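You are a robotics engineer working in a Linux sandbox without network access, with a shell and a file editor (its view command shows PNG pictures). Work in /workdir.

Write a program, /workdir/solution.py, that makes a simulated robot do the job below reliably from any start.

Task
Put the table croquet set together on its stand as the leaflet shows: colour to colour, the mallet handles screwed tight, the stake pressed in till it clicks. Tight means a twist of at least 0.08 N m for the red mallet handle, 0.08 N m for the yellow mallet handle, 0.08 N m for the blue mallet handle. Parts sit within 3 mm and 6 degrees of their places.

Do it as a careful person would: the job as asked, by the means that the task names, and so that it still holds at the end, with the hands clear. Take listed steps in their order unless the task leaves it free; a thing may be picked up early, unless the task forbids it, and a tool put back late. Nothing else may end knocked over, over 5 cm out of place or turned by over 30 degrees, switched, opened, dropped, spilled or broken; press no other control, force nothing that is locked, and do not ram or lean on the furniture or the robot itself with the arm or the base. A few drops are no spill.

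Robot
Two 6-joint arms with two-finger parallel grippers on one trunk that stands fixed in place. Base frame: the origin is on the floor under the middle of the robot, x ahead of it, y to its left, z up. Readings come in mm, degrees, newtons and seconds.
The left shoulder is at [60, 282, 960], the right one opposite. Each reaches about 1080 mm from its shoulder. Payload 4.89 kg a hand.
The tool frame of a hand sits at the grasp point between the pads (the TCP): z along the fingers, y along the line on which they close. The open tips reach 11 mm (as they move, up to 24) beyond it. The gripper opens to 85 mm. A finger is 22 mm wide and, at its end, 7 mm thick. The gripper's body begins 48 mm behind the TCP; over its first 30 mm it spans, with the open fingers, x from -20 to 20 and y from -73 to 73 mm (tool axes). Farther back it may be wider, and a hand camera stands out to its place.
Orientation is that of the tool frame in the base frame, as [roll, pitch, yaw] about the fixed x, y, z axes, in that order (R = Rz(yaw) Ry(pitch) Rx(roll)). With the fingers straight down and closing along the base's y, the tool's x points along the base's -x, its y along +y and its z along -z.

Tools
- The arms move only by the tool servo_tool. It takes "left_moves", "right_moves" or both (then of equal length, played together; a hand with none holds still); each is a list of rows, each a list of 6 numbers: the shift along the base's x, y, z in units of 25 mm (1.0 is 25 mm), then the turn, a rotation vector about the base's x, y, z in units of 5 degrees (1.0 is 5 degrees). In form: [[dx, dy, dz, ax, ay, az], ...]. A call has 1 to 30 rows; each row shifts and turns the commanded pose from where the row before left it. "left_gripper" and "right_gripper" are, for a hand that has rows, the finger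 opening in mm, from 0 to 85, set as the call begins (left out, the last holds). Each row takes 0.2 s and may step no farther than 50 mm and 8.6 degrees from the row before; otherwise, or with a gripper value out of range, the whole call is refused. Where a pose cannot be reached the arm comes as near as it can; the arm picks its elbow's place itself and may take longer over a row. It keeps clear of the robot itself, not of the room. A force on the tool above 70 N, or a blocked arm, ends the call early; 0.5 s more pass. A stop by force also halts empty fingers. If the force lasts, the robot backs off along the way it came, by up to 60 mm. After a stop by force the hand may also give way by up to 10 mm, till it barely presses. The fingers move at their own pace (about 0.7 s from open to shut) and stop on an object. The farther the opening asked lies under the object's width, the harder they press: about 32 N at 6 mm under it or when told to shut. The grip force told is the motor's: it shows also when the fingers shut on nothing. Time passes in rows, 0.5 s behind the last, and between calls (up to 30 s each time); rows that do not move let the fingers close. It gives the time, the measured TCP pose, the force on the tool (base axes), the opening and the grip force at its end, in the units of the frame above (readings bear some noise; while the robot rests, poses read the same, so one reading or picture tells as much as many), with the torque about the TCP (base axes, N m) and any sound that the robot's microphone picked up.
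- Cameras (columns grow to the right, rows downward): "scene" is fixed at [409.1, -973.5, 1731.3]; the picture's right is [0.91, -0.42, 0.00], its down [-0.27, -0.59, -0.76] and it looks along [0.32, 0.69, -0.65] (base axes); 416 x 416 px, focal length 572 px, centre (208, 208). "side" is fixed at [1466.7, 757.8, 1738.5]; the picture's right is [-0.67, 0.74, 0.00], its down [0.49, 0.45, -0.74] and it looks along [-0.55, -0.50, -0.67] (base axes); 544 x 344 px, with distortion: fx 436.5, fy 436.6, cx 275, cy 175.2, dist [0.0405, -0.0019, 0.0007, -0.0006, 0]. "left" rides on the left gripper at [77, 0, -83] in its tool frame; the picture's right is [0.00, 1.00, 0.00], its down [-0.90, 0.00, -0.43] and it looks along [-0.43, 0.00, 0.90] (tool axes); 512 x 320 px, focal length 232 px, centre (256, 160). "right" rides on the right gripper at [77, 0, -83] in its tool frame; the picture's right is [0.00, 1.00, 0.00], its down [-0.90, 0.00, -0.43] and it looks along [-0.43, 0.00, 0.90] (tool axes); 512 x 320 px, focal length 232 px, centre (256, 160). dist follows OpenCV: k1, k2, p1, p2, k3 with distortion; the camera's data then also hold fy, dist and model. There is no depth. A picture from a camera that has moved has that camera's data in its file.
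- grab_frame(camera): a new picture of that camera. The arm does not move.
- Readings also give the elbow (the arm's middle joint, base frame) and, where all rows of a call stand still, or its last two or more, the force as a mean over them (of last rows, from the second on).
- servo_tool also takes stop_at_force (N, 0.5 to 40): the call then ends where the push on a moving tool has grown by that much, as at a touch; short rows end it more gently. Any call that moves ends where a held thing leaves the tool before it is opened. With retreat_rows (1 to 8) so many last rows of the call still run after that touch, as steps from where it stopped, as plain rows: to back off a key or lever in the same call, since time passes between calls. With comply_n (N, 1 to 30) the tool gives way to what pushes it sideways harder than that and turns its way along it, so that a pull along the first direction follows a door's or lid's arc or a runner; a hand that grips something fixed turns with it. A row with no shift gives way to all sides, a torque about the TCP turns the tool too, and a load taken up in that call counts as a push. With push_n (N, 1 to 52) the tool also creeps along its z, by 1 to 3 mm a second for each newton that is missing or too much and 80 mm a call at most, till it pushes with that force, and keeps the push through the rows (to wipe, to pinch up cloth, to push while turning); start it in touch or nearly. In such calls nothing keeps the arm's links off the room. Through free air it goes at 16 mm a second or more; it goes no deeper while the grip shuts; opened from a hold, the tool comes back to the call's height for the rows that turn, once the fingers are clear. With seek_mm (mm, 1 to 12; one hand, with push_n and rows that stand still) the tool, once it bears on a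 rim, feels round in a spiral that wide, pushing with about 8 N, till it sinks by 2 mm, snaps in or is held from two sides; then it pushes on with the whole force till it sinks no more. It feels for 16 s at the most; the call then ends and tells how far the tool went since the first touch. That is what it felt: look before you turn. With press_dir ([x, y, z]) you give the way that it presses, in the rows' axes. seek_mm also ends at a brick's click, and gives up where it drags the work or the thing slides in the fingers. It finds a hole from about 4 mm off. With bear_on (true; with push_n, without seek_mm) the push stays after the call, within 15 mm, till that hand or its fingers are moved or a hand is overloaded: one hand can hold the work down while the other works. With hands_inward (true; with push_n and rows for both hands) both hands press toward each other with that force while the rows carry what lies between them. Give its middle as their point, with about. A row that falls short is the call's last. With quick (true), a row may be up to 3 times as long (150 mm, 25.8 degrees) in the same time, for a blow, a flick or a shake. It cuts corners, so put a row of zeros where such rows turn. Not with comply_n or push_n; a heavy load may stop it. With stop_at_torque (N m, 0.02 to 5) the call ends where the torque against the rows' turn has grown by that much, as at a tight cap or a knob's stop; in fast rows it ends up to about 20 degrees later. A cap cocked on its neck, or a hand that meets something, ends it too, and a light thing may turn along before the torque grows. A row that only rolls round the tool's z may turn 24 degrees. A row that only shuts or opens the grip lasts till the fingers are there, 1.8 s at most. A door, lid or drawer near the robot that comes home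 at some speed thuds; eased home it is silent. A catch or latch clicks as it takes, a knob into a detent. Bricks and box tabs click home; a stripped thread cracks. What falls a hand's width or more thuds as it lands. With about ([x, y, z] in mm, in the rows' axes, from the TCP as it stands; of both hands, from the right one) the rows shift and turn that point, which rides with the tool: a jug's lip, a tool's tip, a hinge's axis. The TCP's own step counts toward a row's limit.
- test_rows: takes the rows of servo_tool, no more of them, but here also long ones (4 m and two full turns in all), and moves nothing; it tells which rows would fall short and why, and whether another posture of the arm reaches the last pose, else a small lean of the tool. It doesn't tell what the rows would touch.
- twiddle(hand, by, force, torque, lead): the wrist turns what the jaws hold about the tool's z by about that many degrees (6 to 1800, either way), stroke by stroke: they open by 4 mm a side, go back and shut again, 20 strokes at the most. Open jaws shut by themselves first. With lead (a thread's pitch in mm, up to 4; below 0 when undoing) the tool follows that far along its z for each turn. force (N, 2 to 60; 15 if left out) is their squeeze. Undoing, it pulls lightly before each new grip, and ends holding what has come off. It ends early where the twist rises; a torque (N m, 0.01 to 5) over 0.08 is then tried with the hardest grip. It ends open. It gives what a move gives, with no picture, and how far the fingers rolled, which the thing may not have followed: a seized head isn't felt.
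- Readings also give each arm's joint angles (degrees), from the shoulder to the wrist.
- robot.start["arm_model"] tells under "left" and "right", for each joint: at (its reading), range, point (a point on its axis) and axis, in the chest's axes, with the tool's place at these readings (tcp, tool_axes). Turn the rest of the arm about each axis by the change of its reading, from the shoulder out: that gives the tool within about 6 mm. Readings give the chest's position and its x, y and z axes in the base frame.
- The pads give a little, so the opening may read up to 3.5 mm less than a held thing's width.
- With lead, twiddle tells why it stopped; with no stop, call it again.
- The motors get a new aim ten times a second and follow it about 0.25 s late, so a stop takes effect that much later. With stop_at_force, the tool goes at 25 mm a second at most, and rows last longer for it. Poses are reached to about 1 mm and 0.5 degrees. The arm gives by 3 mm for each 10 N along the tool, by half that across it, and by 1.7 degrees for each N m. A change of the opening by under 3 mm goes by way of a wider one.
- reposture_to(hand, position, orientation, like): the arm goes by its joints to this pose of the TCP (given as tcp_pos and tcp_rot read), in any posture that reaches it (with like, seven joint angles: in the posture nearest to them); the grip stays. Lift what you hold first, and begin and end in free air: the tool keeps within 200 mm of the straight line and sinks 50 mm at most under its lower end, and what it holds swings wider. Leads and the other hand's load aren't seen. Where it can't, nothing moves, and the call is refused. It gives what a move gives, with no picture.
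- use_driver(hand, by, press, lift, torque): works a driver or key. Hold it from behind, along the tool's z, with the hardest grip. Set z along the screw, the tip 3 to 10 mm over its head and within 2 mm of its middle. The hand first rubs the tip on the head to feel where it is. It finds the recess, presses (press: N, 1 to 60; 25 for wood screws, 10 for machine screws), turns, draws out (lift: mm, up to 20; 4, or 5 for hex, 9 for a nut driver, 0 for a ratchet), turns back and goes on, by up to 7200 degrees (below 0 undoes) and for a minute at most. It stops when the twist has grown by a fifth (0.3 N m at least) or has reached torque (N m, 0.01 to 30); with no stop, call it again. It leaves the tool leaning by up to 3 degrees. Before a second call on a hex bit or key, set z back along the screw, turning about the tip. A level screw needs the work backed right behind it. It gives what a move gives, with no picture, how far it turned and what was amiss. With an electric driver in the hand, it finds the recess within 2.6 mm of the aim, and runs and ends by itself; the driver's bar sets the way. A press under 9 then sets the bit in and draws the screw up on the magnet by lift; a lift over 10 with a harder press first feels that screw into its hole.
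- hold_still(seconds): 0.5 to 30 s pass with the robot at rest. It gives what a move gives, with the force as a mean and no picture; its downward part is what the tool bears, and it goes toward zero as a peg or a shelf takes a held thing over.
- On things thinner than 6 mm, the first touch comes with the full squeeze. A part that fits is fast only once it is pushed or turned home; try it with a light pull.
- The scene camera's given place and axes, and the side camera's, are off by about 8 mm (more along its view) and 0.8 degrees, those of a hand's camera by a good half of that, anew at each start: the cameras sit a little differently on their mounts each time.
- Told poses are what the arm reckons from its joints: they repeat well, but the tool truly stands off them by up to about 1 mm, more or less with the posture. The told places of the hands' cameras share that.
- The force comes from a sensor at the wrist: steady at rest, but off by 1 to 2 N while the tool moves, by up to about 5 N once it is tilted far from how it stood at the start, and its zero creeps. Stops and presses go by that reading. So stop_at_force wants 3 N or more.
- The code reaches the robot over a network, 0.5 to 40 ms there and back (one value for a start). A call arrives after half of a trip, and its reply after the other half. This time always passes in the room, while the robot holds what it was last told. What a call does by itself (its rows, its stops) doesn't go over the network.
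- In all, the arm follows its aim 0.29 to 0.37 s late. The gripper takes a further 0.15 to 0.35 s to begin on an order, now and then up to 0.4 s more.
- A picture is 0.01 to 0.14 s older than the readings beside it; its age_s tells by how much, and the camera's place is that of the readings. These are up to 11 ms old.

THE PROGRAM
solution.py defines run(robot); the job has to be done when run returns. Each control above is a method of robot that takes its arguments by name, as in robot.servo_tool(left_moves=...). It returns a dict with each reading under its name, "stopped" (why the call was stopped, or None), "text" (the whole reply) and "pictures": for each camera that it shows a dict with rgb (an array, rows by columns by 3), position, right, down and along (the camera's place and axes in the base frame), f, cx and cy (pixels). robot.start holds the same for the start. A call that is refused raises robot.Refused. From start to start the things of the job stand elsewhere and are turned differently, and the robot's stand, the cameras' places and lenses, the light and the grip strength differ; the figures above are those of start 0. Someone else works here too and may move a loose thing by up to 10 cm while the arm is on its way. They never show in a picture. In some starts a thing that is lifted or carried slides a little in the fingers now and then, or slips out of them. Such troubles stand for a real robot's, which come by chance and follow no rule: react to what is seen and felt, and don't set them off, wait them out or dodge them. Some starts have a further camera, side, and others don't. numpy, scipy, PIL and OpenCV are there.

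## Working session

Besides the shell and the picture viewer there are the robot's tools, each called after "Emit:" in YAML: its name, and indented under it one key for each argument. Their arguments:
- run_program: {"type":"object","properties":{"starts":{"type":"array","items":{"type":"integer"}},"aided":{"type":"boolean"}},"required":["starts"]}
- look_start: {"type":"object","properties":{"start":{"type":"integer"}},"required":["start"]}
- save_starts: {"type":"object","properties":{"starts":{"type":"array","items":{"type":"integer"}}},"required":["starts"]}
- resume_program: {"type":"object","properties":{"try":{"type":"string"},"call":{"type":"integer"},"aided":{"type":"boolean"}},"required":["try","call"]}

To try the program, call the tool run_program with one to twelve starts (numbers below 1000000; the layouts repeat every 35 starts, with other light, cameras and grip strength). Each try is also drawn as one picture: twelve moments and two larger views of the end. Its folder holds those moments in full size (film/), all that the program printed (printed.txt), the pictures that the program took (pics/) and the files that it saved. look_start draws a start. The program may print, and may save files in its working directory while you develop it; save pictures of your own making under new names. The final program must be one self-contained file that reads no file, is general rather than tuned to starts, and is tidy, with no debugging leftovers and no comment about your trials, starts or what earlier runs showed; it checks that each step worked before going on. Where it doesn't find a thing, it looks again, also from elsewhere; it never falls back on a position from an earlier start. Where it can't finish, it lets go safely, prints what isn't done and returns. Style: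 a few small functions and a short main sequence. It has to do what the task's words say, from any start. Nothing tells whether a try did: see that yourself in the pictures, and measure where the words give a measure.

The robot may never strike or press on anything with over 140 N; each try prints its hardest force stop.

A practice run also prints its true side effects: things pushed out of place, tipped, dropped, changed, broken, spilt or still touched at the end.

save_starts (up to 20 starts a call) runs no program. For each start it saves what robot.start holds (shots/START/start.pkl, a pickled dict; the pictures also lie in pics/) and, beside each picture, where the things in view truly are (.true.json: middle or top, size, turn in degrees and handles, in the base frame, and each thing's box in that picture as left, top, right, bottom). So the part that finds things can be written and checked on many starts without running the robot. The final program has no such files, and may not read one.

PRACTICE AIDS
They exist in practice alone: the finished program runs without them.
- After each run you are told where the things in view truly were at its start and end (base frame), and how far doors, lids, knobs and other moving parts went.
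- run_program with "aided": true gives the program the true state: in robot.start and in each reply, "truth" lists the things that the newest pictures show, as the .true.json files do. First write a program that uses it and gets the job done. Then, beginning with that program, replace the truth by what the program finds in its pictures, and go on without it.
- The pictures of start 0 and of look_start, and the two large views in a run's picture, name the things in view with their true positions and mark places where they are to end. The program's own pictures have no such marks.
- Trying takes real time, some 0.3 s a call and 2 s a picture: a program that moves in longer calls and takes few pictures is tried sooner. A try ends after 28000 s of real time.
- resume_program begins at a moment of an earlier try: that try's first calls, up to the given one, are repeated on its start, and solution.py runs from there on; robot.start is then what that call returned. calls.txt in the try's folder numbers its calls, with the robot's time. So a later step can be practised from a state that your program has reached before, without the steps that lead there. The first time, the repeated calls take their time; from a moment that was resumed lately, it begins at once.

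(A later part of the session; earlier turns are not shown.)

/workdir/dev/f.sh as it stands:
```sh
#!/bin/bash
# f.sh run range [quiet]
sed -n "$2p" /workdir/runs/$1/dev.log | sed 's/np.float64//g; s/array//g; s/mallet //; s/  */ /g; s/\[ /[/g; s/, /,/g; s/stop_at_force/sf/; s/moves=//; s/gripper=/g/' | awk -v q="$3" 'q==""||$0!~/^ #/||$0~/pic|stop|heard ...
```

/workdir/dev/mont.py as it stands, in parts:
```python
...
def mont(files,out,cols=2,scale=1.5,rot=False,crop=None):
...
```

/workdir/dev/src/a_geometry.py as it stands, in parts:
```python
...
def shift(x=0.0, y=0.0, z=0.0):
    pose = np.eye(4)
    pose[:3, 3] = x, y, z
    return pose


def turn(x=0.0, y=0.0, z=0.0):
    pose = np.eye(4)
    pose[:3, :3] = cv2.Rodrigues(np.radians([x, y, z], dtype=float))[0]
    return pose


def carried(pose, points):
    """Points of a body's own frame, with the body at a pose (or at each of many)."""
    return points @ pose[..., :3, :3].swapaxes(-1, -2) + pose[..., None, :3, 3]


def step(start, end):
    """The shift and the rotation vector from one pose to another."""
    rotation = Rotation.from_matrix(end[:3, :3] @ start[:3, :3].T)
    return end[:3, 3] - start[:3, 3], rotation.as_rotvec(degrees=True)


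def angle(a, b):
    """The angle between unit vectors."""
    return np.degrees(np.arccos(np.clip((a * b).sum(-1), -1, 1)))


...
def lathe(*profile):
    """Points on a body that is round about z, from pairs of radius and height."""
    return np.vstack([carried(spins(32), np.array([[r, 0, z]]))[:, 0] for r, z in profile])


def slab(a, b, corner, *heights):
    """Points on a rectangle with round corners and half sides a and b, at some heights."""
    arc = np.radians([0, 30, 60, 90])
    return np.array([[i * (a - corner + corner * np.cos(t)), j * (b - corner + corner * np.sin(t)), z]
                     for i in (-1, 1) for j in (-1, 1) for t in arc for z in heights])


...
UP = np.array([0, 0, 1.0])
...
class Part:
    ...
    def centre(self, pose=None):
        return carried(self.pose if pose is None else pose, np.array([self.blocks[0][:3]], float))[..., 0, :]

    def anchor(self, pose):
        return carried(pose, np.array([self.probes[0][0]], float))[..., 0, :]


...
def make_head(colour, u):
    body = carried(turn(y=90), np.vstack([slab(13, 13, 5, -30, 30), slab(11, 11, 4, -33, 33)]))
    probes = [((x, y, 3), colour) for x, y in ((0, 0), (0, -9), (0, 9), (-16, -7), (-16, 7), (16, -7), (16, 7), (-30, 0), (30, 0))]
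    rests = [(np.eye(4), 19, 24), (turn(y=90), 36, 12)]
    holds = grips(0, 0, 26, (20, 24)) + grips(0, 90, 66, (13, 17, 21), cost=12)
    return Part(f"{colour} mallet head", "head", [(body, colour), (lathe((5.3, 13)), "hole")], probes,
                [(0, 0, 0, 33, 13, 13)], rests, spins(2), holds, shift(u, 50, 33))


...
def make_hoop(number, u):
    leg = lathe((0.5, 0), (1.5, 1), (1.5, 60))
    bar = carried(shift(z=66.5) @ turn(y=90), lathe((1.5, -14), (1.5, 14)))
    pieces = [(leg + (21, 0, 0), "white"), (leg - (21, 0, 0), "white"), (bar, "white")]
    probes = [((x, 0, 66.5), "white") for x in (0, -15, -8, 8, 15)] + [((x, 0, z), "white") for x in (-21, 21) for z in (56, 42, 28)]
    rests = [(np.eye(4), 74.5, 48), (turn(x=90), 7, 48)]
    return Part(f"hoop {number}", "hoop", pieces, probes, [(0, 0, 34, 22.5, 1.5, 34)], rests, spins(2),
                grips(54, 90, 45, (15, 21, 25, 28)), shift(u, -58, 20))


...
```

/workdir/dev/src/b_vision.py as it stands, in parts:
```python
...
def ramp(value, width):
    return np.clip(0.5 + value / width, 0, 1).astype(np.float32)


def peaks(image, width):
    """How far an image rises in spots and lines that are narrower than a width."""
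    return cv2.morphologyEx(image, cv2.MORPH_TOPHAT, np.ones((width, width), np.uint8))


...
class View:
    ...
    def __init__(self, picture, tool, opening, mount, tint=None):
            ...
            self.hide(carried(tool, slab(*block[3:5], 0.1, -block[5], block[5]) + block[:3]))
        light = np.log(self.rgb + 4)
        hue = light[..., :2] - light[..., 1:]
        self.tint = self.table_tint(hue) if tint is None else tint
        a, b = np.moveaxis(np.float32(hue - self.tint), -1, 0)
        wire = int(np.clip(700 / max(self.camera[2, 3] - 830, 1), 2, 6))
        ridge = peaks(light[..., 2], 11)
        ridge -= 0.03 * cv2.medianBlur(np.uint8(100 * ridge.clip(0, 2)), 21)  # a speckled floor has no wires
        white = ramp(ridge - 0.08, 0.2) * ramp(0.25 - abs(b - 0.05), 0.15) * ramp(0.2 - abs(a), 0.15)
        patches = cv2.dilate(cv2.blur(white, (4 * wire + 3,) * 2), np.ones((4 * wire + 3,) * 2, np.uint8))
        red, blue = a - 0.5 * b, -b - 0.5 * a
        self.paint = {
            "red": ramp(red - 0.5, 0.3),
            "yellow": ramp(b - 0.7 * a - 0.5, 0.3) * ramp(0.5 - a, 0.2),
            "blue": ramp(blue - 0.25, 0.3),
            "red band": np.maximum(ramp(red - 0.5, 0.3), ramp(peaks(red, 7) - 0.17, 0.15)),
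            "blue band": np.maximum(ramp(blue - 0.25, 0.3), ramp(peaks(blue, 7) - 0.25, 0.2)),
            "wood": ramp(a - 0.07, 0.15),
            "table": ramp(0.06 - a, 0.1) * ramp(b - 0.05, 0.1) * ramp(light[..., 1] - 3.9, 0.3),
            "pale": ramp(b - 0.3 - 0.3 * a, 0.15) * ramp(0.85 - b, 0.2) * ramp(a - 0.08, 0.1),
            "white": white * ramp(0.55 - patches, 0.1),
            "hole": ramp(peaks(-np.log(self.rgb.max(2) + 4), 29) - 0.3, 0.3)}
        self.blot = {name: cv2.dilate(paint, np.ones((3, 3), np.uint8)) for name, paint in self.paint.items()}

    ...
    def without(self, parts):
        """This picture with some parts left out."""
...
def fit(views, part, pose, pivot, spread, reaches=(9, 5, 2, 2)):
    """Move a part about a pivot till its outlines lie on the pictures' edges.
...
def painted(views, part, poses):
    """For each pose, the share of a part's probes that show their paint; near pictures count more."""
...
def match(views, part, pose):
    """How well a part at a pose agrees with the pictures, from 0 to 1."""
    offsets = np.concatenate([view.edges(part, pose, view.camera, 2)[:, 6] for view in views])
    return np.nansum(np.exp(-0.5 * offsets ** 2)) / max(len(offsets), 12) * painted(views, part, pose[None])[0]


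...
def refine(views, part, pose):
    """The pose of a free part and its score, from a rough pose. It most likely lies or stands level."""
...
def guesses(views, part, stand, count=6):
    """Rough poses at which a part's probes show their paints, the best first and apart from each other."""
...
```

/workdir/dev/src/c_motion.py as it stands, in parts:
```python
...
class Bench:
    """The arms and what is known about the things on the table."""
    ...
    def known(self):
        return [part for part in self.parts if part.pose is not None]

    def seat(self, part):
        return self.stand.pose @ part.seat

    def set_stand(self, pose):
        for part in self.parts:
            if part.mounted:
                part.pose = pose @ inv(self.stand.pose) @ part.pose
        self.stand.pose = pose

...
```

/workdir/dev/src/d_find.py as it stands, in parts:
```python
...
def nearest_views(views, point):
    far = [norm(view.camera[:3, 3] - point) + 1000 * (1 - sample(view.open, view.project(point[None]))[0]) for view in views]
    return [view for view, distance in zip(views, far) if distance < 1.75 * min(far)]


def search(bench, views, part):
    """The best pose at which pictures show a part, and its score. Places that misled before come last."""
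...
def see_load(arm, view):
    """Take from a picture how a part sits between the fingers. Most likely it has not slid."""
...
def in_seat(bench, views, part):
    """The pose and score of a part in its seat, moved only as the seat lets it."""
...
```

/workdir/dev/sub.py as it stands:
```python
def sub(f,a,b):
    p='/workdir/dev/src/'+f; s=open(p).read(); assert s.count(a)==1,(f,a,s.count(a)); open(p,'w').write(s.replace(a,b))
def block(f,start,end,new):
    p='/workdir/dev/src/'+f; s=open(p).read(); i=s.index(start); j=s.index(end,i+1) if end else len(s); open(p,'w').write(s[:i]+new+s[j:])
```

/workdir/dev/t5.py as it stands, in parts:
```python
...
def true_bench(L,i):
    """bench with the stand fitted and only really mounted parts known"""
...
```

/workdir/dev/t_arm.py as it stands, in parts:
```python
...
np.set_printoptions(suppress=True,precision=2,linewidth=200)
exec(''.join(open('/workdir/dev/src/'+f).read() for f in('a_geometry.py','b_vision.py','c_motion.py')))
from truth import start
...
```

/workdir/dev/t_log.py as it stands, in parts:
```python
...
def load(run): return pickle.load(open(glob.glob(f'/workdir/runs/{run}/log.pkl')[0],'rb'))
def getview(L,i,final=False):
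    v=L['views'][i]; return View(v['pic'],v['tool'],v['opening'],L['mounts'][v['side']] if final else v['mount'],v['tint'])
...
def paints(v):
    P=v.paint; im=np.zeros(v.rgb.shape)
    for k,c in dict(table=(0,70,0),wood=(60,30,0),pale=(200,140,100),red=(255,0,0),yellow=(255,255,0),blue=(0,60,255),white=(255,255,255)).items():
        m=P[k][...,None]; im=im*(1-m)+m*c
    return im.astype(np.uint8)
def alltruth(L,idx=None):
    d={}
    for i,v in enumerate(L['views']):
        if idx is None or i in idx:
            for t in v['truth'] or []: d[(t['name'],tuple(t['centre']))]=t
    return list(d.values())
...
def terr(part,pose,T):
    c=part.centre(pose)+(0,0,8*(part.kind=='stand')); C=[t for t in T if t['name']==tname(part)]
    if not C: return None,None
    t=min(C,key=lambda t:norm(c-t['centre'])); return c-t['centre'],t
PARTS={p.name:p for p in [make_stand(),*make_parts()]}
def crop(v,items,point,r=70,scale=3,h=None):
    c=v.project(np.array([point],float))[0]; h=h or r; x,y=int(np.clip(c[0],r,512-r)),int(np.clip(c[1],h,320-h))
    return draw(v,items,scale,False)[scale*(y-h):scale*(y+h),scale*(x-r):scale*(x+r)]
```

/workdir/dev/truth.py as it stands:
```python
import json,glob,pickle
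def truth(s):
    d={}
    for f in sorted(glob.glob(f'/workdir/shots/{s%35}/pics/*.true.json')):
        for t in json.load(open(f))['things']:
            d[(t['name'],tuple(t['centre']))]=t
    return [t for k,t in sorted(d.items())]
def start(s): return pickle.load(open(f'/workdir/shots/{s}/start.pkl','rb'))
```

View /tmp/a.png

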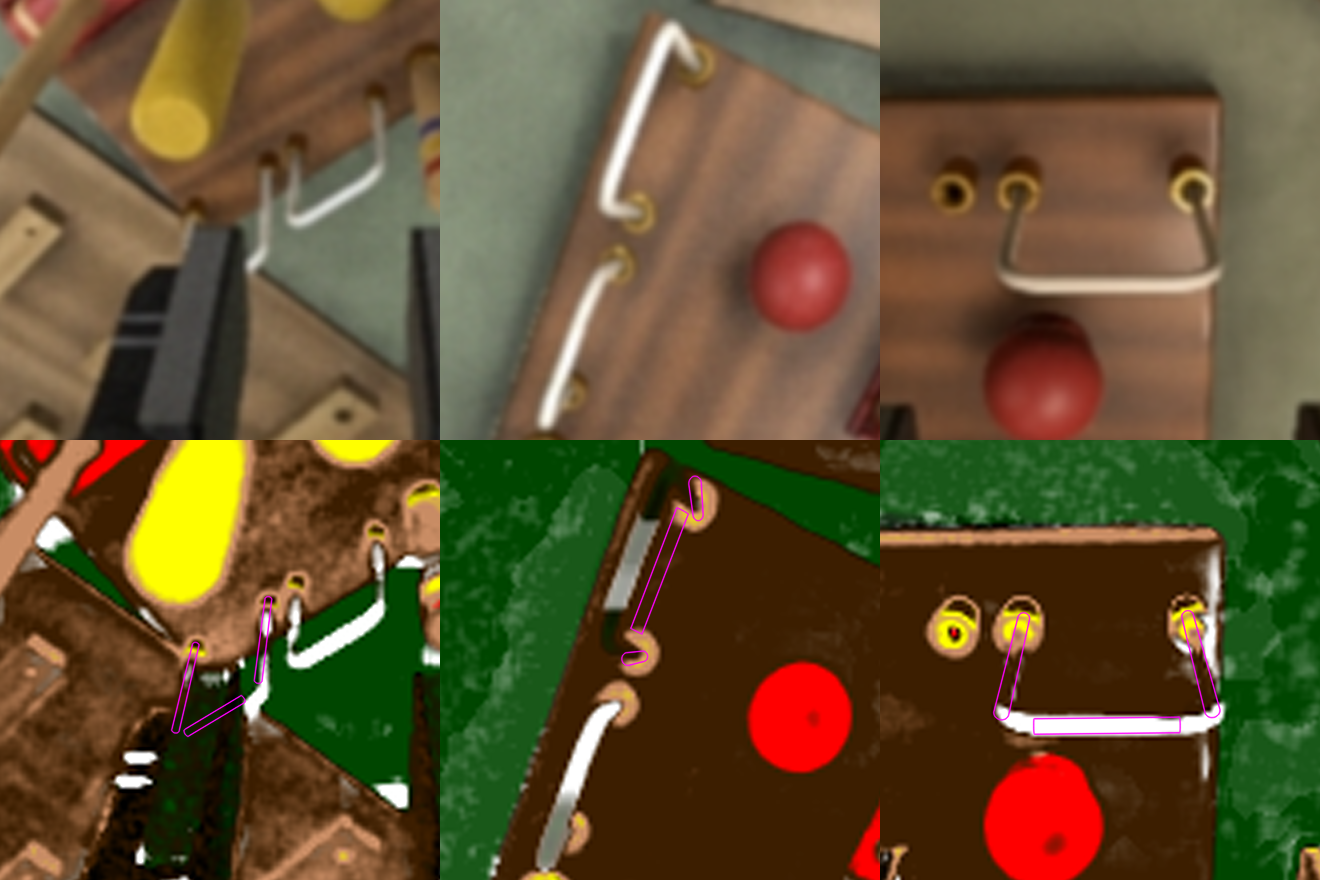

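```bash
cd /workdir/dev; ./f.sh 022_start128 1,112 q | grep -v pic | cut -c1-130; cat > v2.py <<'EOF'
from t5 import *
L=load('022_start128'); st=PARTS['stand']
V=[getview(L,i) for i in (0,1,2,6,7)]; p0=L['views'][6]['poses']['stand']
pose, change = fit(V, st, p0, p0, (9, 9, 0, 0, 0, 3, 5, 5, 7, 0.7, 0.7, 0.7), (14, 8, 4, 2, 2))
for v in V: v.camera=v.camera@change
print(change[:3,3],step(np.eye(4),change)[1],[(round(match([v],st,pose),2),round(painted([v],st,pose[None])[0],2)) for v in V],terr(st,pose,L['views'][0]['truth'])[0])
ims=[crop(V[k],[(st,pose)],pose[:3,3],150,2,110) for k in (0,3)]
for k in (0,3): V[k].rgb=paints(V[k]).astype(np.float32)
ims+=[crop(V[k],[],pose[:3,3],150,2,110) for k in (0,3)]
mont(ims,'/tmp/a.png',2,1)
EOF
python3 v2.py
```

```text
===== survey real 0
search stand [0.42,0.6,0.11,0.14,0.1,0.07] [752. 92. 750.] tilt 0 
search stand [0.66,0.68,0.57,0.25,0.11,0.11] [765. 97. 750.] tilt 0 
===== survey real 30
search stand [0.62,0.16,0.12,0.11,0.08,0.08] [753. 91. 750.] tilt 0 
search stand [0.68,0.66,0.66,0.27,0.1,0.11] [763. 98. 750.] tilt 0 
===== survey real 58
search stand [0.09,0.3,0.11,0.11,0.16,0.08] [738. 98. 750.] tilt 0 
search stand [0.67,0.52,0.13,0.24,0.12,0.12] [762. 97. 750.] tilt 0 
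calibrate left [-4.6 1.3 11.9] [-0.78,-0.06,0.24] 
calibrate right [-7.3 -2.4 9.5] [0.04,-0.07,0.05] 
search red head [0.24,0.51,0.17,0.18,0.21,0.15] [910. 259. 759.] tilt 0 
search yellow head [0.28,0.38,0.52,0.49,0.39,0.27] [609. 278. 774.] tilt 90 
search blue head [0.52,0.57,0.47,0.78,0.46,0.58] [679. 520. 756.] tilt 0 
search red handle [0.85,0.34,0.24,0.34,0.24,0.22] [850. -329. 849.] tilt 0 
search yellow handle [0.82,0.2,0.14,0.2,0.53,0.27] [863. -209. 849.] tilt 0 
search blue handle [0.82,0.3,0.23,0.26,0.23,0.18] [856. -270. 849.] tilt 0 
search red ball [0.89,0.22,0.89,0.13,0.18,0.17] [627. 398. 764.] tilt 0 
search yellow ball [0.78,0.81,0.35,0.78,0.77,0.2] [604. 247. 760.] tilt 0 
search blue ball [0.92,0.92,0.92,0.11,0.92,0.92] [795. 271. 763.] tilt 0 
search hoop 1 [0.68,0.63,0.57,0.53,0.46,0.37] [736. -342. 782.] tilt 0 
search hoop 2 [0.63,0.58,0.51,0.46,0.37,0.54] [662. -332. 782.] tilt 0 
search hoop 3 [0.58,0.5,0.42,0.54,0.21,0.1] [747. -233. 782.] tilt 0 
search hoop 4 [0.53,0.38,0.54,0.1,0.12,0.21] [672. -230. 782.] tilt 0 
search stake [0.12,0.22,0.67,0.18,0.23,0.24] [844. -389. 803.] tilt 0 
===== install red head real 105
plan red head left hold [0. -0. 24.] z [-0.0,0.0,-1.0] w 26 o 44 
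see red head [0.66] at [908. 258. 759.] err [-0.8 -0.8 -1.7] tilt 0.0/0 dyaw 0.4 
see_load [0.68] at [700. 166. 816.] err [-1.8 0.6 -2.8] tilt 9.4/0 dyaw 0.9 hold [-3.1 -0.1 25.1] 
see stand [0.76] at [761. 86. 758.] err [-1.6 0.9 0. ] dyaw 0.5 
see_load [0.57] at [699. 165. 795.] err [-1.5 0.3 -2.7] tilt 0.1/9 dyaw 0.5 hold [-3.2 -0. 25.2] 
see stand [0.6] at [762. 85. 758.] err [-1.4 0.4 0. ] dyaw 0.5 
see stand [0.79] at [762. 85. 758.] err [-0.8 0.4 0. ] dyaw 0.5 
in_seat red head [0.52] [-0.5 0.1 -0.3] lean 0.0 at [700. 166. 773.] err [-0.4 -0.4 -0.3] tilt 0.0/0 dyaw -0.5 
===== install yellow head real 138
plan TROUBLE no grip both takes and places it []
FAILED no grip both takes and places it

[-6.9 -5.1  9.1] [-1.7  0.6  0.3] [(0.76, 0.91), (0.66, 0.99), (0.75, 0.96), (0.76, 1.0), (0.13, 0.59)] [0.5 4.3 0. ]
```

View /tmp/a.png

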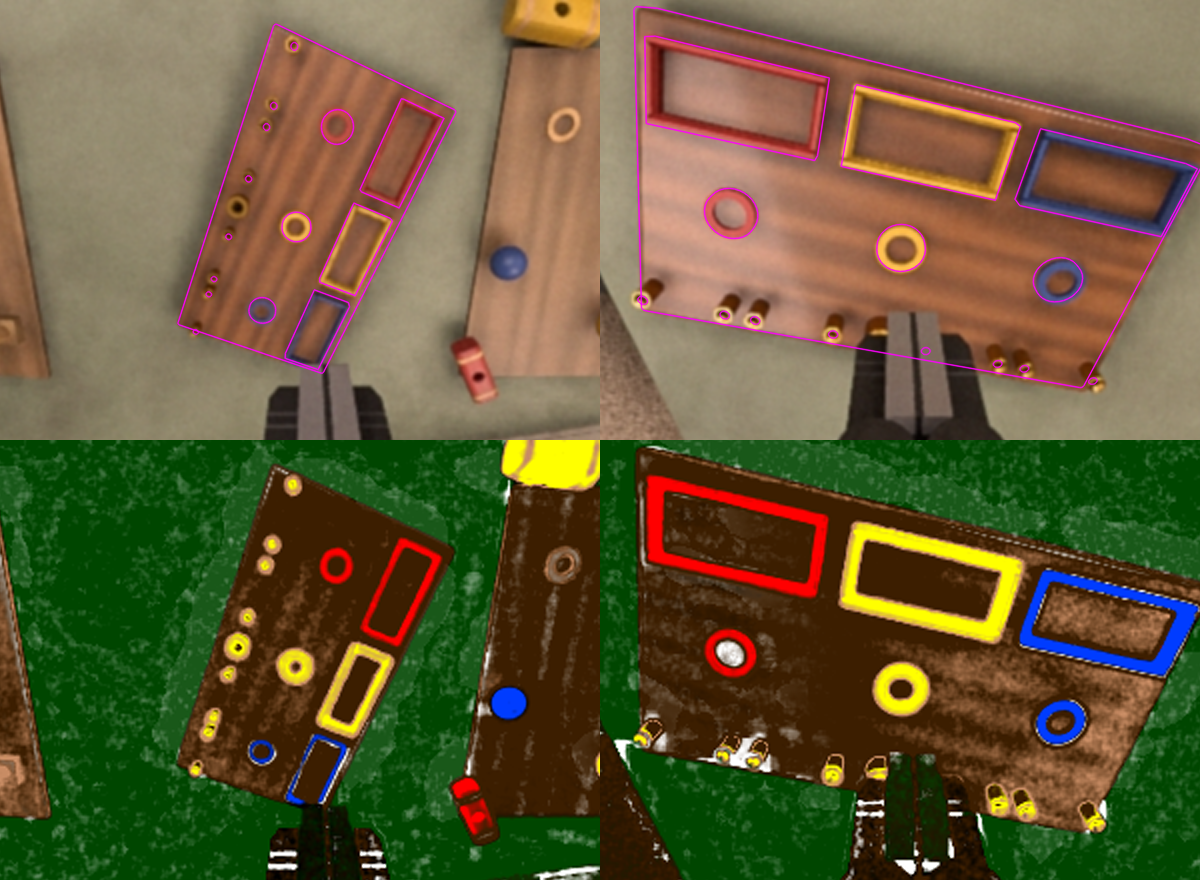

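```bash
cd /workdir/dev; cat > v3.py <<'EOF'
from t5 import *
L=load('022_start128'); p=PARTS['yellow mallet head']
idx=[i for i,v in enumerate(L['views']) if v['tool'][2,3]>1085][12:18]; print(idx)
V=[getview(L,i,True) for i in idx]; T=alltruth(L,idx); t=[t for t in T if t['name']==p.name][0]; print(t)
b=Bench(R); b.stand.pose=L['views'][idx[-1]+5]['poses']['stand']
F=[refine(nearest_views(V,p.anchor(g)),p,g) for g in guesses(V,p,b.stand.pose)]
G=list(guesses(V,p,b.stand.pose))
for g,(pose,s) in zip(G,F): print(g[:3,3],g[:3,0].round(2).tolist(),'->',pose[:3,3],pose[:3,0].round(2).tolist(),round(s,2))
tp=shift(*t['centre'])@turn(z=t['yaw'])@turn(y=t['tilt']); N=nearest_views(V,tp[:3,3])
for s in (1,-1):
    tp=shift(*t['centre'])@turn(z=t['yaw'])@turn(y=s*t['tilt']); r=refine(N,p,tp); print(s,match(N,p,tp),painted(N,p,tp[None]),r[1],r[0][:3,3])
ims=[crop(v,[(p,r[0])],tp[:3,3],45,4) for v in N[:3]]
for v in N: v.rgb=paints(v).astype(np.float32)
ims+=[crop(v,[],tp[:3,3],45,4) for v in N[:3]]
mont(ims,'/tmp/a.png',len(ims)//2,1)
EOF
python3 v3.py
```

```text
[16, 17, 18, 19, 20, 21]
{'name': 'yellow mallet head', 'centre': [607.0, 272.0, 757.0], 'size': [66.0, 26.0, 26.0], 'yaw': 81.0, 'tilt': 21, 'foot_top_z': [740.0, 774.0]}
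[604.9 281.3 756. ] [-0.26, 0.97, 0.0] -> [607.8 275.2 754. ] [-0.14, 0.99, -0.0] 0.28
[603.7 304.5 756. ] [0.5, -0.87, 0.0] -> [600.1 305.1 755.3] [0.47, -0.88, -0.0] 0.38
[614.1 276.1 776. ] [0.0, -0.0, -1.0] -> [609.5 278.3 773.8] [0.0, 0.0, -1.0] 0.52
[602.7 263.7 756. ] [0.5, 0.87, 0.0] -> [607.4 269.3 757. ] [0.26, 0.97, 0.0] 0.49
[602.9 289.7 776. ] [0.0, 0.0, -1.0] -> [611.3 291.9 775.6] [-0.0, 0.0, -1.0] 0.39
[598.9 248.7 756. ] [-0.26, -0.97, 0.0] -> [604.3 249.7 756.1] [-0.21, -0.98, -0.0] 0.27
1 0.38563900058960926 [1.] 0.6219042807530277 [608.5 272.6 756.7]
-1 0.4077219132071337 [0.9] 0.6986583202463542 [607.9 273.1 756. ]
```

View /tmp/a.png

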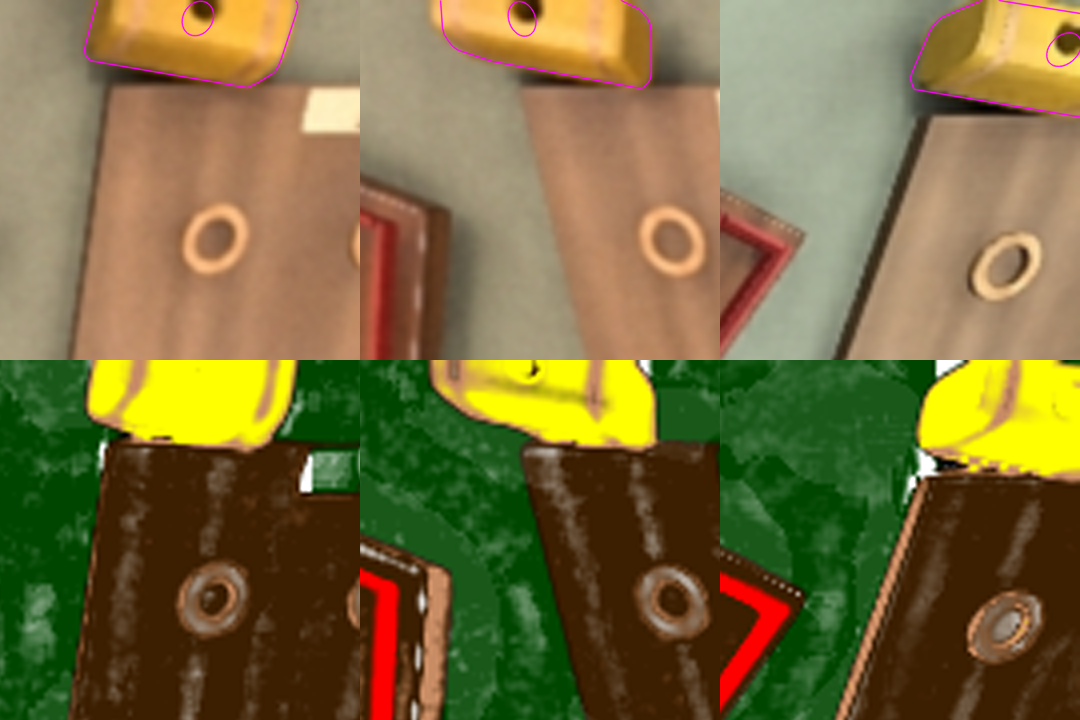

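```bash
cd /workdir/dev; cat > stat.py <<'EOF'
import re,sys,glob
import numpy as np
np.set_printoptions(suppress=True,precision=1,legacy='1.25')
def vec(s): return np.array([float(x) for x in s.split()])
for f in sorted(sum([glob.glob(f'/workdir/runs/{a}*/dev.log') for a in sys.argv[1:]],[])):
    print('##',f.split('/')[3]); out=[]; load=None
    for l in open(f):
        if l.startswith('===== install'):
            if out: print(' '.join(out))
            w=l.split(); out=[w[2][0]+w[-3][:4]]; load=None
        m=re.search(r'err \[([^\]]*)\]',l); t=re.search(r'tilt ([\d.]+)/(\d+)',l); sc=re.search(r'\[([\d., ]+)\]',l)
        tl=' t%.0f/%s'%(float(t[1]),t[2]) if t and (abs(float(t[1])-int(t[2]))>2 or int(t[2])>2) else ''
        if m and l.startswith('see_load'): load=vec(m[1]); out.append('L'+max(sc[1].split(', '))[1:]+tl)
        elif m and l.startswith('see stand') and load is not None: out.append('%.1f,%.1f,%.1f'%tuple(load-vec(m[1]))); load=None
        elif m and l.startswith('see ') and 'stand' not in l: out.append('S'+max(sc[1].split(', '))[1:]+' e%.1f'%np.linalg.norm(vec(m[1]))+tl)
        elif l.startswith('FAILED'): out.append('FAIL')
    print(' '.join(out))
EOF
mv stat.py lstat.py; python3 lstat.py 022_
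```

```text
## 022_start105
rhead S.74 e1.5 FAIL
rhead S.69 e0.7 L.71 t10/0 0.0,0.0,-3.0 L.74 t0/11 -0.3,-1.1,-3.4
yhead S.57 e1.1 L.73 t10/0 -0.6,0.2,-2.8 L.72 t0/10 -0.9,-0.2,-3.2
bhead S.66 e1.3 L.72 t11/0 -1.1,0.9,-2.6 L.73 t0/11 -1.0,-0.4,-2.6
rball S.99 e2.6 L.91 1.5,-0.8,-0.9 L.93 1.3,-0.4,-0.8
yball S.96 e1.6 L.86 1.7,-0.7,-0.2 L.81 0.9,-0.6,-0.4
bball S.98 e1.9 L.81 0.9,-0.7,-1.0 L.79 0.8,-0.3,-1.1
rhand S.82 e0.7 L.63 -0.1,0.8,-0.2 L.69 0.4,0.0,-0.1
yhand S.87 e0.7 L.69 0.9,1.6,-0.4 L.75 0.0,0.4,-0.4
bhand S.83 e1.0 L.66 1.9,1.2,-0.4 L.66 0.7,1.3,-0.2
h1 S.76 e2.2 S.71 e2.2 L.75 t1/3 -1.2,-0.5,0.0 L.81 -1.2,-1.0,-0.1
h2 S.76 e2.4 L.69 t1/3 -0.5,-0.3,-0.4 L.7 -0.3,-1.2,-1.1
h3 S.71 e2.6 L.69 t1/3 -0.2,0.2,0.0 L.71 0.2,-0.8,-0.4
h4 S.67 e2.1 L.38 t1/3 2.9,0.5,1.6 L.52 t4/2 0.9,1.2,2.4 FAIL
h4
sstak S.68 e1.1 L.75 0.2,-0.5,0.4 L.71 0.3,0.1,0.0
## 022_start108
rhead S.75 e2.0 L.73 t11/0 -0.3,-0.1,-2.1 L.65 t0/11 -1.0,0.0,-2.5
yhead S.79 e0.4 t18/21 S.68 e0.9 t21/21 L.71 t14/3 -0.5,0.3,-1.8 L.67 t0/11 0.2,0.4,-1.9
bhead S.86 e1.3 t4/0 L.75 t0/4 -1.0,0.6,-0.1 L.74 t0/4 0.3,0.8,0.6
rball S.98 e2.6 L.92 1.4,-0.9,-1.1 L.89 1.6,-0.8,-0.6
yball S.92 e2.3 L.88 0.9,-0.5,-0.5 L.74 1.5,-0.1,-1.1
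bball S.99 e2.2 L.98 0.8,-0.5,-1.2 L.94 1.0,0.2,-0.9
rhand S.81 e1.9 L.76 -0.4,1.5,-2.3 L.78 1.7,0.9,-1.9
yhand S.71 e2.0 L.65 0.1,1.5,0.1 L.66 0.3,0.0,-0.2
bhand S.8 e2.5 L.67 1.5,0.8,-0.5 L.64 0.9,0.7,-0.5
h1 S.76 e1.9 L.32 0.0,-1.0,-0.6 L.31 -0.1,-0.9,-0.1 FAIL
h1
h2 S.73 e1.9 L.62 0.1,-0.2,-0.3 L.69 -0.2,-0.4,-0.3
h3 S.72 e2.3 L.53 t1/3 1.1,-1.1,-0.5 L.64 0.6,-0.9,-0.3
h4 S.76 e1.9 L.34 -0.6,0.7,-4.3 L.28 t0/5 -0.1,1.8,-4.9
sstak S.64 e1.9 L.72 -0.9,0.6,0.4 L.73 -0.3,0.7,0.4
## 022_start119
rhead S.65 e1.6 FAIL
rhead S.67 e2.1 L.58 t3/0 0.4,-0.7,-1.2 L.61 t0/3 0.6,0.1,-0.8
yhead S.69 e1.1 L.63 t7/0 0.0,-0.5,-0.2 L.64 t0/7 0.5,-0.5,-0.1
bhead S.55 e0.8 t13/13 L.68 0.0,-0.4,-0.5 L.62 t0/3 0.7,0.6,0.6
rball S.98 e2.9 L.92 1.3,-1.2,-1.6 L.9 2.0,-0.6,-1.4
yball S.86 e1.3 L.87 1.5,0.1,-1.0 L.8 1.1,-0.2,-0.5
bball S.98 e2.8 L.77 2.3,-1.2,-2.1 L.75 2.3,0.2,-1.6
rhand FAIL
rhand FAIL
rhand FAIL
rhand FAIL
## 022_start128
FAIL FAIL
rhead S.66 e2.0 L.68 t9/0 -0.2,-0.3,-2.8 L.57 t0/9 -0.1,-0.1,-2.7
yhead FAIL
yhead S.54 e1.7 t0/21 L.79 t6/3 0.1,-0.4,-0.5 L.81 t0/4 0.2,-0.6,-0.2
bhead S.82 e1.7 t8/0 L.55 t11/7 0.9,-0.6,-0.6 L.39 t0/4 0.2,0.3,-0.9
rball S.98 e2.1 L.89 0.7,-1.2,-1.2 L.97 0.6,-0.5,-1.2
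yball S.96 e1.6 L.81 0.3,-1.5,-0.4 L.84 1.0,-0.5,-1.1
bball S.99 e1.8 L.99 0.4,-1.5,-1.0 L.94 0.7,-0.7,-0.9
rhand FAIL
rhand FAIL
```

```bash
cd /workdir/dev; cat > v4.py <<'EOF'
from t5 import *
ims=[]
for run,name in (('022_start105','red mallet head'),('022_start108','red mallet head'),('022_start105','blue mallet head')):
    L=load(run); p=PARTS[name]
    i=[i for i,v in enumerate(L['views']) if v['load'] and v['load'][0]==name][0]
    v=getview(L,i); hold=L['views'][i]['load'][1]; pose=v.tool@inv(hold); e,t=terr(p,pose,L['views'][i]['truth']); print(e,t['tilt'],hold[:3,3])
    ims.append(crop(v,[(p,pose)],pose[:3,3],70,3,80))
    v=getview(L,i-1); t=[t for t in L['views'][i-1]['truth'] if t['name']==name][0]; pose=refine([v],p,L['views'][i-1]['poses'][name])[0]
    ims.append(crop(v,[(p,pose)],pose[:3,3],42,5,48))
mont(ims[::2]+ims[1::2],'/tmp/a.png',3,1)
EOF
python3 v4.py
```

```text
[-0.3  0.8 -0.7] 0 [-0.1 -0.6 23.7]
[ 0.5  0.9 -1.7] 0 [-0.7  0.  24.3]
[-0.4  0.5 -0.9] 0 [-0.2  0.  24. ]
```

View /tmp/a.png

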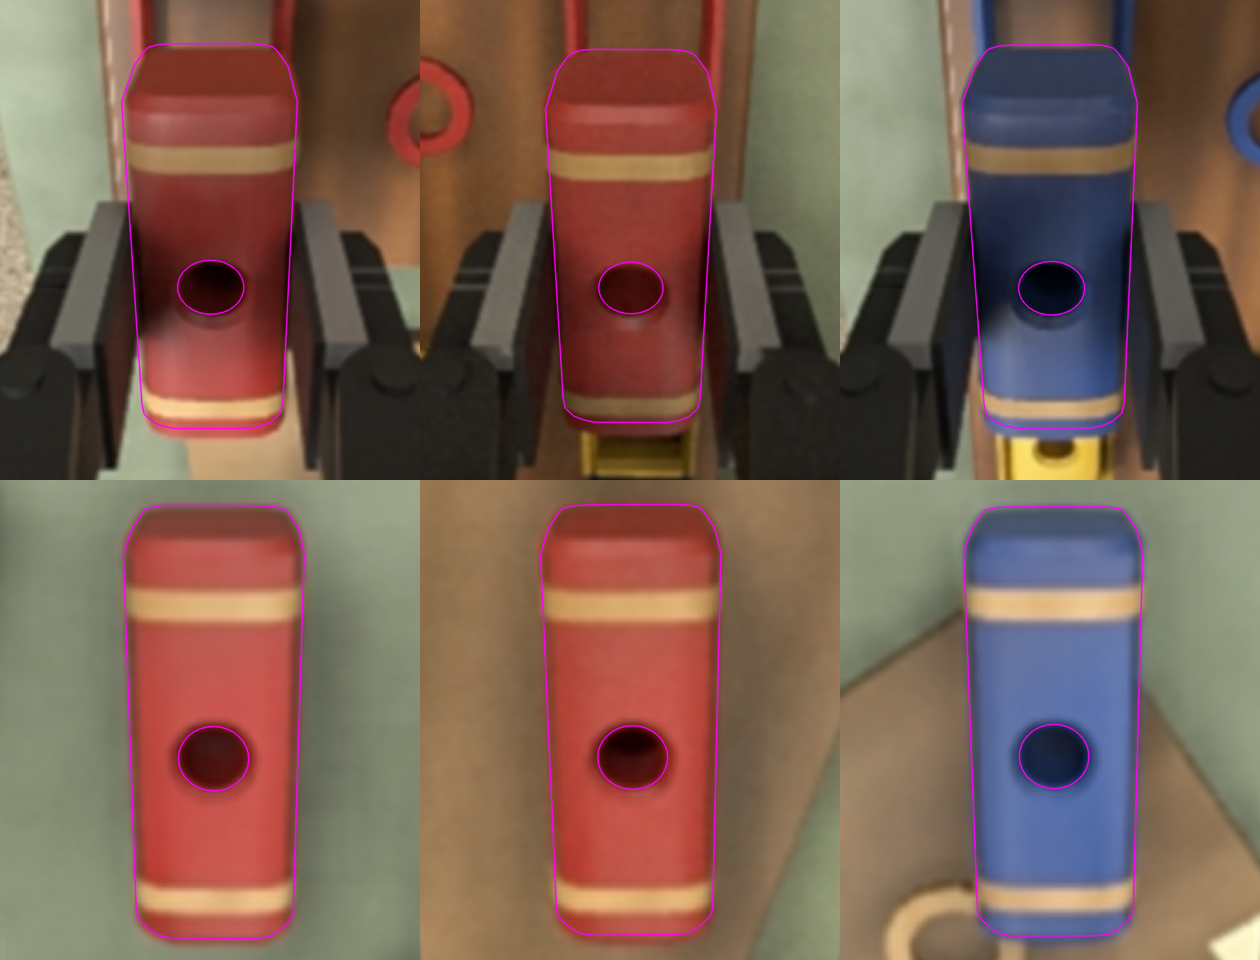

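```bash
cd /workdir/dev; cat > v5.py <<'EOF'
from t5 import *
D=[]
for run in ('022_start105','022_start108','022_start119','022_start128'):
    L=load(run)
    for name in ('red mallet head','yellow mallet head','blue mallet head'):
        i=[i for i,v in enumerate(L['views']) if v['load'] and v['load'][0]==name][0]
        for k,held in ((i,True),(i-1,False)):
            r=L['views'][k]; t=[t for t in r['truth'] if t['name']==name][0]
            if t['tilt']>1: continue
            pose=shift(*t['centre'])@turn(z=t['yaw']); D.append((getview(L,k),name,pose,held))
print(len(D))
def ev(a,c,e,ce,hr,hz,w=13):
    out={True:[],False:[]}
    for v,name,pose,held in D:
        p=PARTS[name]; body = carried(turn(y=90), np.vstack([slab(w, w, c, -a, a), slab(e, e, ce, -33, 33)]))
        p.pieces=[(body,p.pieces[0][1]),(lathe((hr,hz)),'hole')]
        q=fit([v],p,pose,pose,(4,4,4,8,8,4),(5,2,2))[0]; d=inv(v.tool[:3,:3])@(q[:3,3]-pose[:3,3]); w_=inv(v.tool[:3,:3])@step(pose,q)[1]
        out[held].append([match([v],p,q),*d,*w_[:2]])
    print((a,c,e,ce,hr,hz,w),*[f'{np.mean(o,0)[0]:.2f} {np.mean(o,0)[1:]} sd{np.std(o,0)[4:]}' for o in out.values()])
for prm in [(30,5,11,4,5.3,13),(31.5,5,11.5,4,5.3,13),(31,4,11.5,3,5.3,13),(31.5,3.5,11.5,2.5,5.3,13),(32,4,12,3,5.3,13),(31.5,4,11.5,3,5.6,13),(31.5,4,11.5,3,5.3,12.3),(31.5,4,11.3,3,5.3,13,12.8)]: ev(*prm)
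EOF
python3 v5.py
```

```text
17
(30, 5, 11, 4, 5.3, 13, 13) 0.61 [ 0.7 -0.1 -0.1 -0.  -1.2] sd[0.5 2.9] 0.71 [ 0.5  0.   0.6 -0.1 -2.4] sd[0.5 2. ]
(31.5, 5, 11.5, 4, 5.3, 13, 13) 0.62 [ 0.2 -0.   0.6 -0.2 -0.6] sd[1.2 2.6] 0.72 [ 0.1  0.1  1.5 -0.4 -2. ] sd[0.5 2. ]
(31, 4, 11.5, 3, 5.3, 13, 13) 0.62 [ 0.2 -0.1  0.7 -0.2 -0.7] sd[1.3 3. ] 0.71 [-0.1  0.   1.9 -0.3 -2.2] sd[0.6 3. ]
(31.5, 3.5, 11.5, 2.5, 5.3, 13, 13) 0.61 [ 0.1 -0.   0.8 -0.3 -0.6] sd[1.9 3.3] 0.70 [-0.2  0.1  2.  -0.6 -1.3] sd[0.6 5.2]
(32, 4, 12, 3, 5.3, 13, 13) 0.62 [-0.2 -0.   1.3 -0.4 -0.2] sd[2.  2.7] 0.71 [-0.3  0.1  2.5 -0.4 -1.9] sd[0.8 3. ]
(31.5, 4, 11.5, 3, 5.6, 13, 13) 0.60 [ 0.1 -0.   0.7  0.  -0.3] sd[1.6 2.9] 0.70 [-0.1  0.1  2.  -0.4 -2.2] sd[0.7 3.7]
(31.5, 4, 11.5, 3, 5.3, 12.3, 13) 0.63 [ 0.1 -0.   0.7 -0.5 -0.2] sd[1.6 2.6] 0.70 [-0.1  0.1  1.8 -0.6 -1.3] sd[0.6 3. ]
(31.5, 4, 11.3, 3, 5.3, 13, 12.8) 0.61 [ 0.4 -0.   0.3 -0.2 -0.7] sd[1.6 2.6] 0.73 [ 0.2  0.   1.3 -0.3 -2.1] sd[0.4 2.3]
```

```bash
cd /workdir/dev; cat > t7.py <<'EOF'
# hoop scores: in_seat positives / negatives, see_load errors
from t5 import *
for run in sys.argv[1:]:
    L=load(run); pos=[];neg=[];ld=[];lean=[]
    for i,Rr in enumerate(L['views']):
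        if Rr['poses']['stand'] is None or not any(Rr['poses'][f'{c} mallet handle'] is not None and Rr['poses'][f'{c} mallet handle'][2,3]>765 for c in ('blue',)): continue
        b=true_bench(L,i)
        if b is None: continue
        if Rr['load'] and 'hoop' not in Rr['load'][0]: continue
        v=getview(L,i); pose,sc=refine([v.without(b.known())],b.stand,b.stand.pose); b.set_stand(pose)
        if Rr['load']:
            p=[q for q in b.parts if q.name==Rr['load'][0]][0]; a=b.left; a.load=(p,Rr['load'][1]); see_load(a,v); e,t=terr(p,p.pose,Rr['truth']); es,_=terr(b.stand,pose,Rr['truth'])
            ld.append('%.2f(%.1f,%.1f t%.0f/%d)'%(match([v],p,p.pose),norm((e-es)[:2]),(e-es)[2],angle(p.pose[:3,2],UP),t['tilt'])); continue
        for p in b.parts[9:13]:
            if norm((b.seat(p)[:3,3]-v.tool[:3,3])[:2])>(200 if v.tool[2,3]>960 else 30) and p.mounted: continue
            pose,sc=in_seat(b,[v],p)
            (pos if p.mounted else neg).append(round(float(sc),2))
            if p.mounted and sc>0.3: lean.append(angle(pose[:3,2],UP)-p.t['tilt'])
    print(run,'pos',sorted(pos)[:12],'med',np.median(pos),'neg',sorted(neg)[-4:],'lean err',np.percentile(lean,[0,10,50,90,100])); print(*ld)
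EOF
python3 t7.py 022_start105 022_start108
python3 - <<'EOF'
from sub import *
sub('b_vision.py','''        white = ramp(ridge - 0.08, 0.2) * ramp(0.25 - abs(b - 0.05), 0.15) * ramp(0.2 - abs(a), 0.15)
''','''        white = ramp(ridge - 0.08, 0.2) * ramp(0.25 - abs(b - 0.05), 0.15) * ramp(0.2 - abs(a), 0.15)
        shaded = ramp(peaks(-a, 11) - 0.1, 0.1) * ramp(0.3 - abs(b - 0.15), 0.15) * ramp(0.2 - abs(a - 0.05), 0.15)
''')
sub('b_vision.py','''            "white": white * ramp(0.55 - patches, 0.1),
''','''            "white": white * ramp(0.55 - patches, 0.1),
            "wire": np.maximum(white, shaded),
''')
sub('a_geometry.py','''    pieces = [(leg + (21, 0, 0), "white"), (leg - (21, 0, 0), "white"), (bar, "white")]
    probes = [((x, 0, 66.5), "white") for x in (0, -15, -8, 8, 15)] + [((x, 0, z), "white") for x in (-21, 21) for z in (56, 42, 28)]
''','''    pieces = [(leg + (21, 0, 0), "wire"), (leg - (21, 0, 0), "wire"), (bar, "wire")]
    probes = [((x, 0, 66.5), "white") for x in (0, -15, -8, 8, 15)] + [((x, 0, z), "wire") for x in (-21, 21) for z in (56, 42, 28)]
''')
sub('a_geometry.py','slab(13, 13, 5, -30, 30), slab(11, 11, 4, -33, 33)','slab(12.9, 12.9, 5, -31, 31), slab(11.2, 11.2, 4, -33, 33)')
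EOF
python3 t7.py 022_start105 022_start108
```

```text
022_start105 pos [0.0, 0.16, 0.19, 0.26, 0.44, 0.49, 0.63, 0.63, 0.64, 0.65, 0.65, 0.65] med 0.73 neg [0.01, 0.01, 0.02, 0.03] lean err [-1.5 -1.1  0.2  0.8  1.5]
0.75(1.4,0.2 t1/3) 0.81(1.5,0.1 t1/2) 0.69(0.6,-0.2 t1/3) 0.70(1.3,-0.9 t0/2) 0.69(0.3,0.2 t1/3) 0.71(0.7,-0.2 t1/2) 0.38(2.8,1.2 t1/3) 0.52(1.3,2.0 t4/2)
022_start108 pos [0.26, 0.39, 0.41, 0.46, 0.46, 0.53, 0.63, 0.69, 0.7, 0.72, 0.74, 0.76] med 0.72 neg [0.02, 0.02, 0.03, 0.05] lean err [-0.6 -0.2  0.1  0.9  1.9]
0.32(2.0,-0.7 t1/2) 0.31(0.8,-0.2 t0/2) 0.62(0.2,-0.3 t1/2) 0.69(0.4,-0.3 t0/2) 0.53(1.6,-0.5 t1/3) 0.64(1.1,-0.3 t0/2) 0.34(0.9,-4.3 t2/2) 0.28(1.7,-4.9 t0/5)
022_start105 pos [0.23, 0.48, 0.6, 0.6, 0.61, 0.65, 0.65, 0.65, 0.67, 0.68, 0.69, 0.7] med 0.76 neg [0.01, 0.02, 0.03, 0.05] lean err [-1.5 -1.1  0.2  0.8  1.5]
0.75(1.4,0.2 t1/3) 0.80(1.4,0.0 t1/2) 0.68(0.5,-0.2 t1/3) 0.69(1.3,-0.9 t0/2) 0.70(0.3,0.2 t1/3) 0.71(0.8,-0.2 t1/2) 0.39(2.8,1.2 t1/3) 0.48(2.5,0.9 t0/2)
022_start108 pos [0.44, 0.44, 0.57, 0.61, 0.62, 0.63, 0.75, 0.75, 0.76, 0.77, 0.77, 0.79] med 0.77 neg [0.02, 0.02, 0.05, 0.07] lean err [-0.5 -0.2  0.1  1.   2. ]
0.38(2.0,-0.7 t1/2) 0.52(1.0,-0.2 t0/2) 0.62(0.1,-0.3 t0/2) 0.70(0.5,-0.3 t0/2) 0.56(2.2,0.3 t3/3) 0.63(1.1,-0.3 t0/2) 0.40(0.7,-4.2 t2/2) 0.38(1.0,-5.2 t0/5)
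```

```bash
cd /workdir/dev; cat > v6.py <<'EOF'
from t5 import *
ims=[]
for run,name in (('022_start108','hoop 4'),('022_start105','hoop 4'),('022_start108','hoop 1')):
    L=load(run); p=PARTS[name]
    i=[i for i,v in enumerate(L['views']) if v['load'] and v['load'][0]==name][0]
    v=getview(L,i); hold=L['views'][i]['load'][1]; pose=v.tool@inv(hold); e,t=terr(p,pose,L['views'][i]['truth']); print(e,t['tilt'],hold[:3,3],match([v],p,pose))
    a=Bench(R).left; a.load=(p,hold); see_load(a,v); print(a.load[1][:3,3])
    ims.append(crop(v,[(p,pose)],p.centre(pose),70,3,80)); ims.append(crop(v,[(p,p.pose)],p.centre(pose),70,3,80))
mont(ims[::2]+ims[1::2],'/tmp/a.png',3,1)
EOF
python3 v6.py
```

```text
[ 0.8 -2.3  0.3] 2 [ 0.   0.4 78.9] 0.2639143082720509
[-0.1 -3.3 83.3]
[2.5 0.2 0.6] 3 [-0.2 -0.3 79.6] 0.27240875609276266
[-0.5 -1.3 79. ]
[ 1.3 -1.9 -0.1] 2 [-0.1 -0.5 69. ] 0.2100715402161394
[ 0.3 -0.4 69.6]
```

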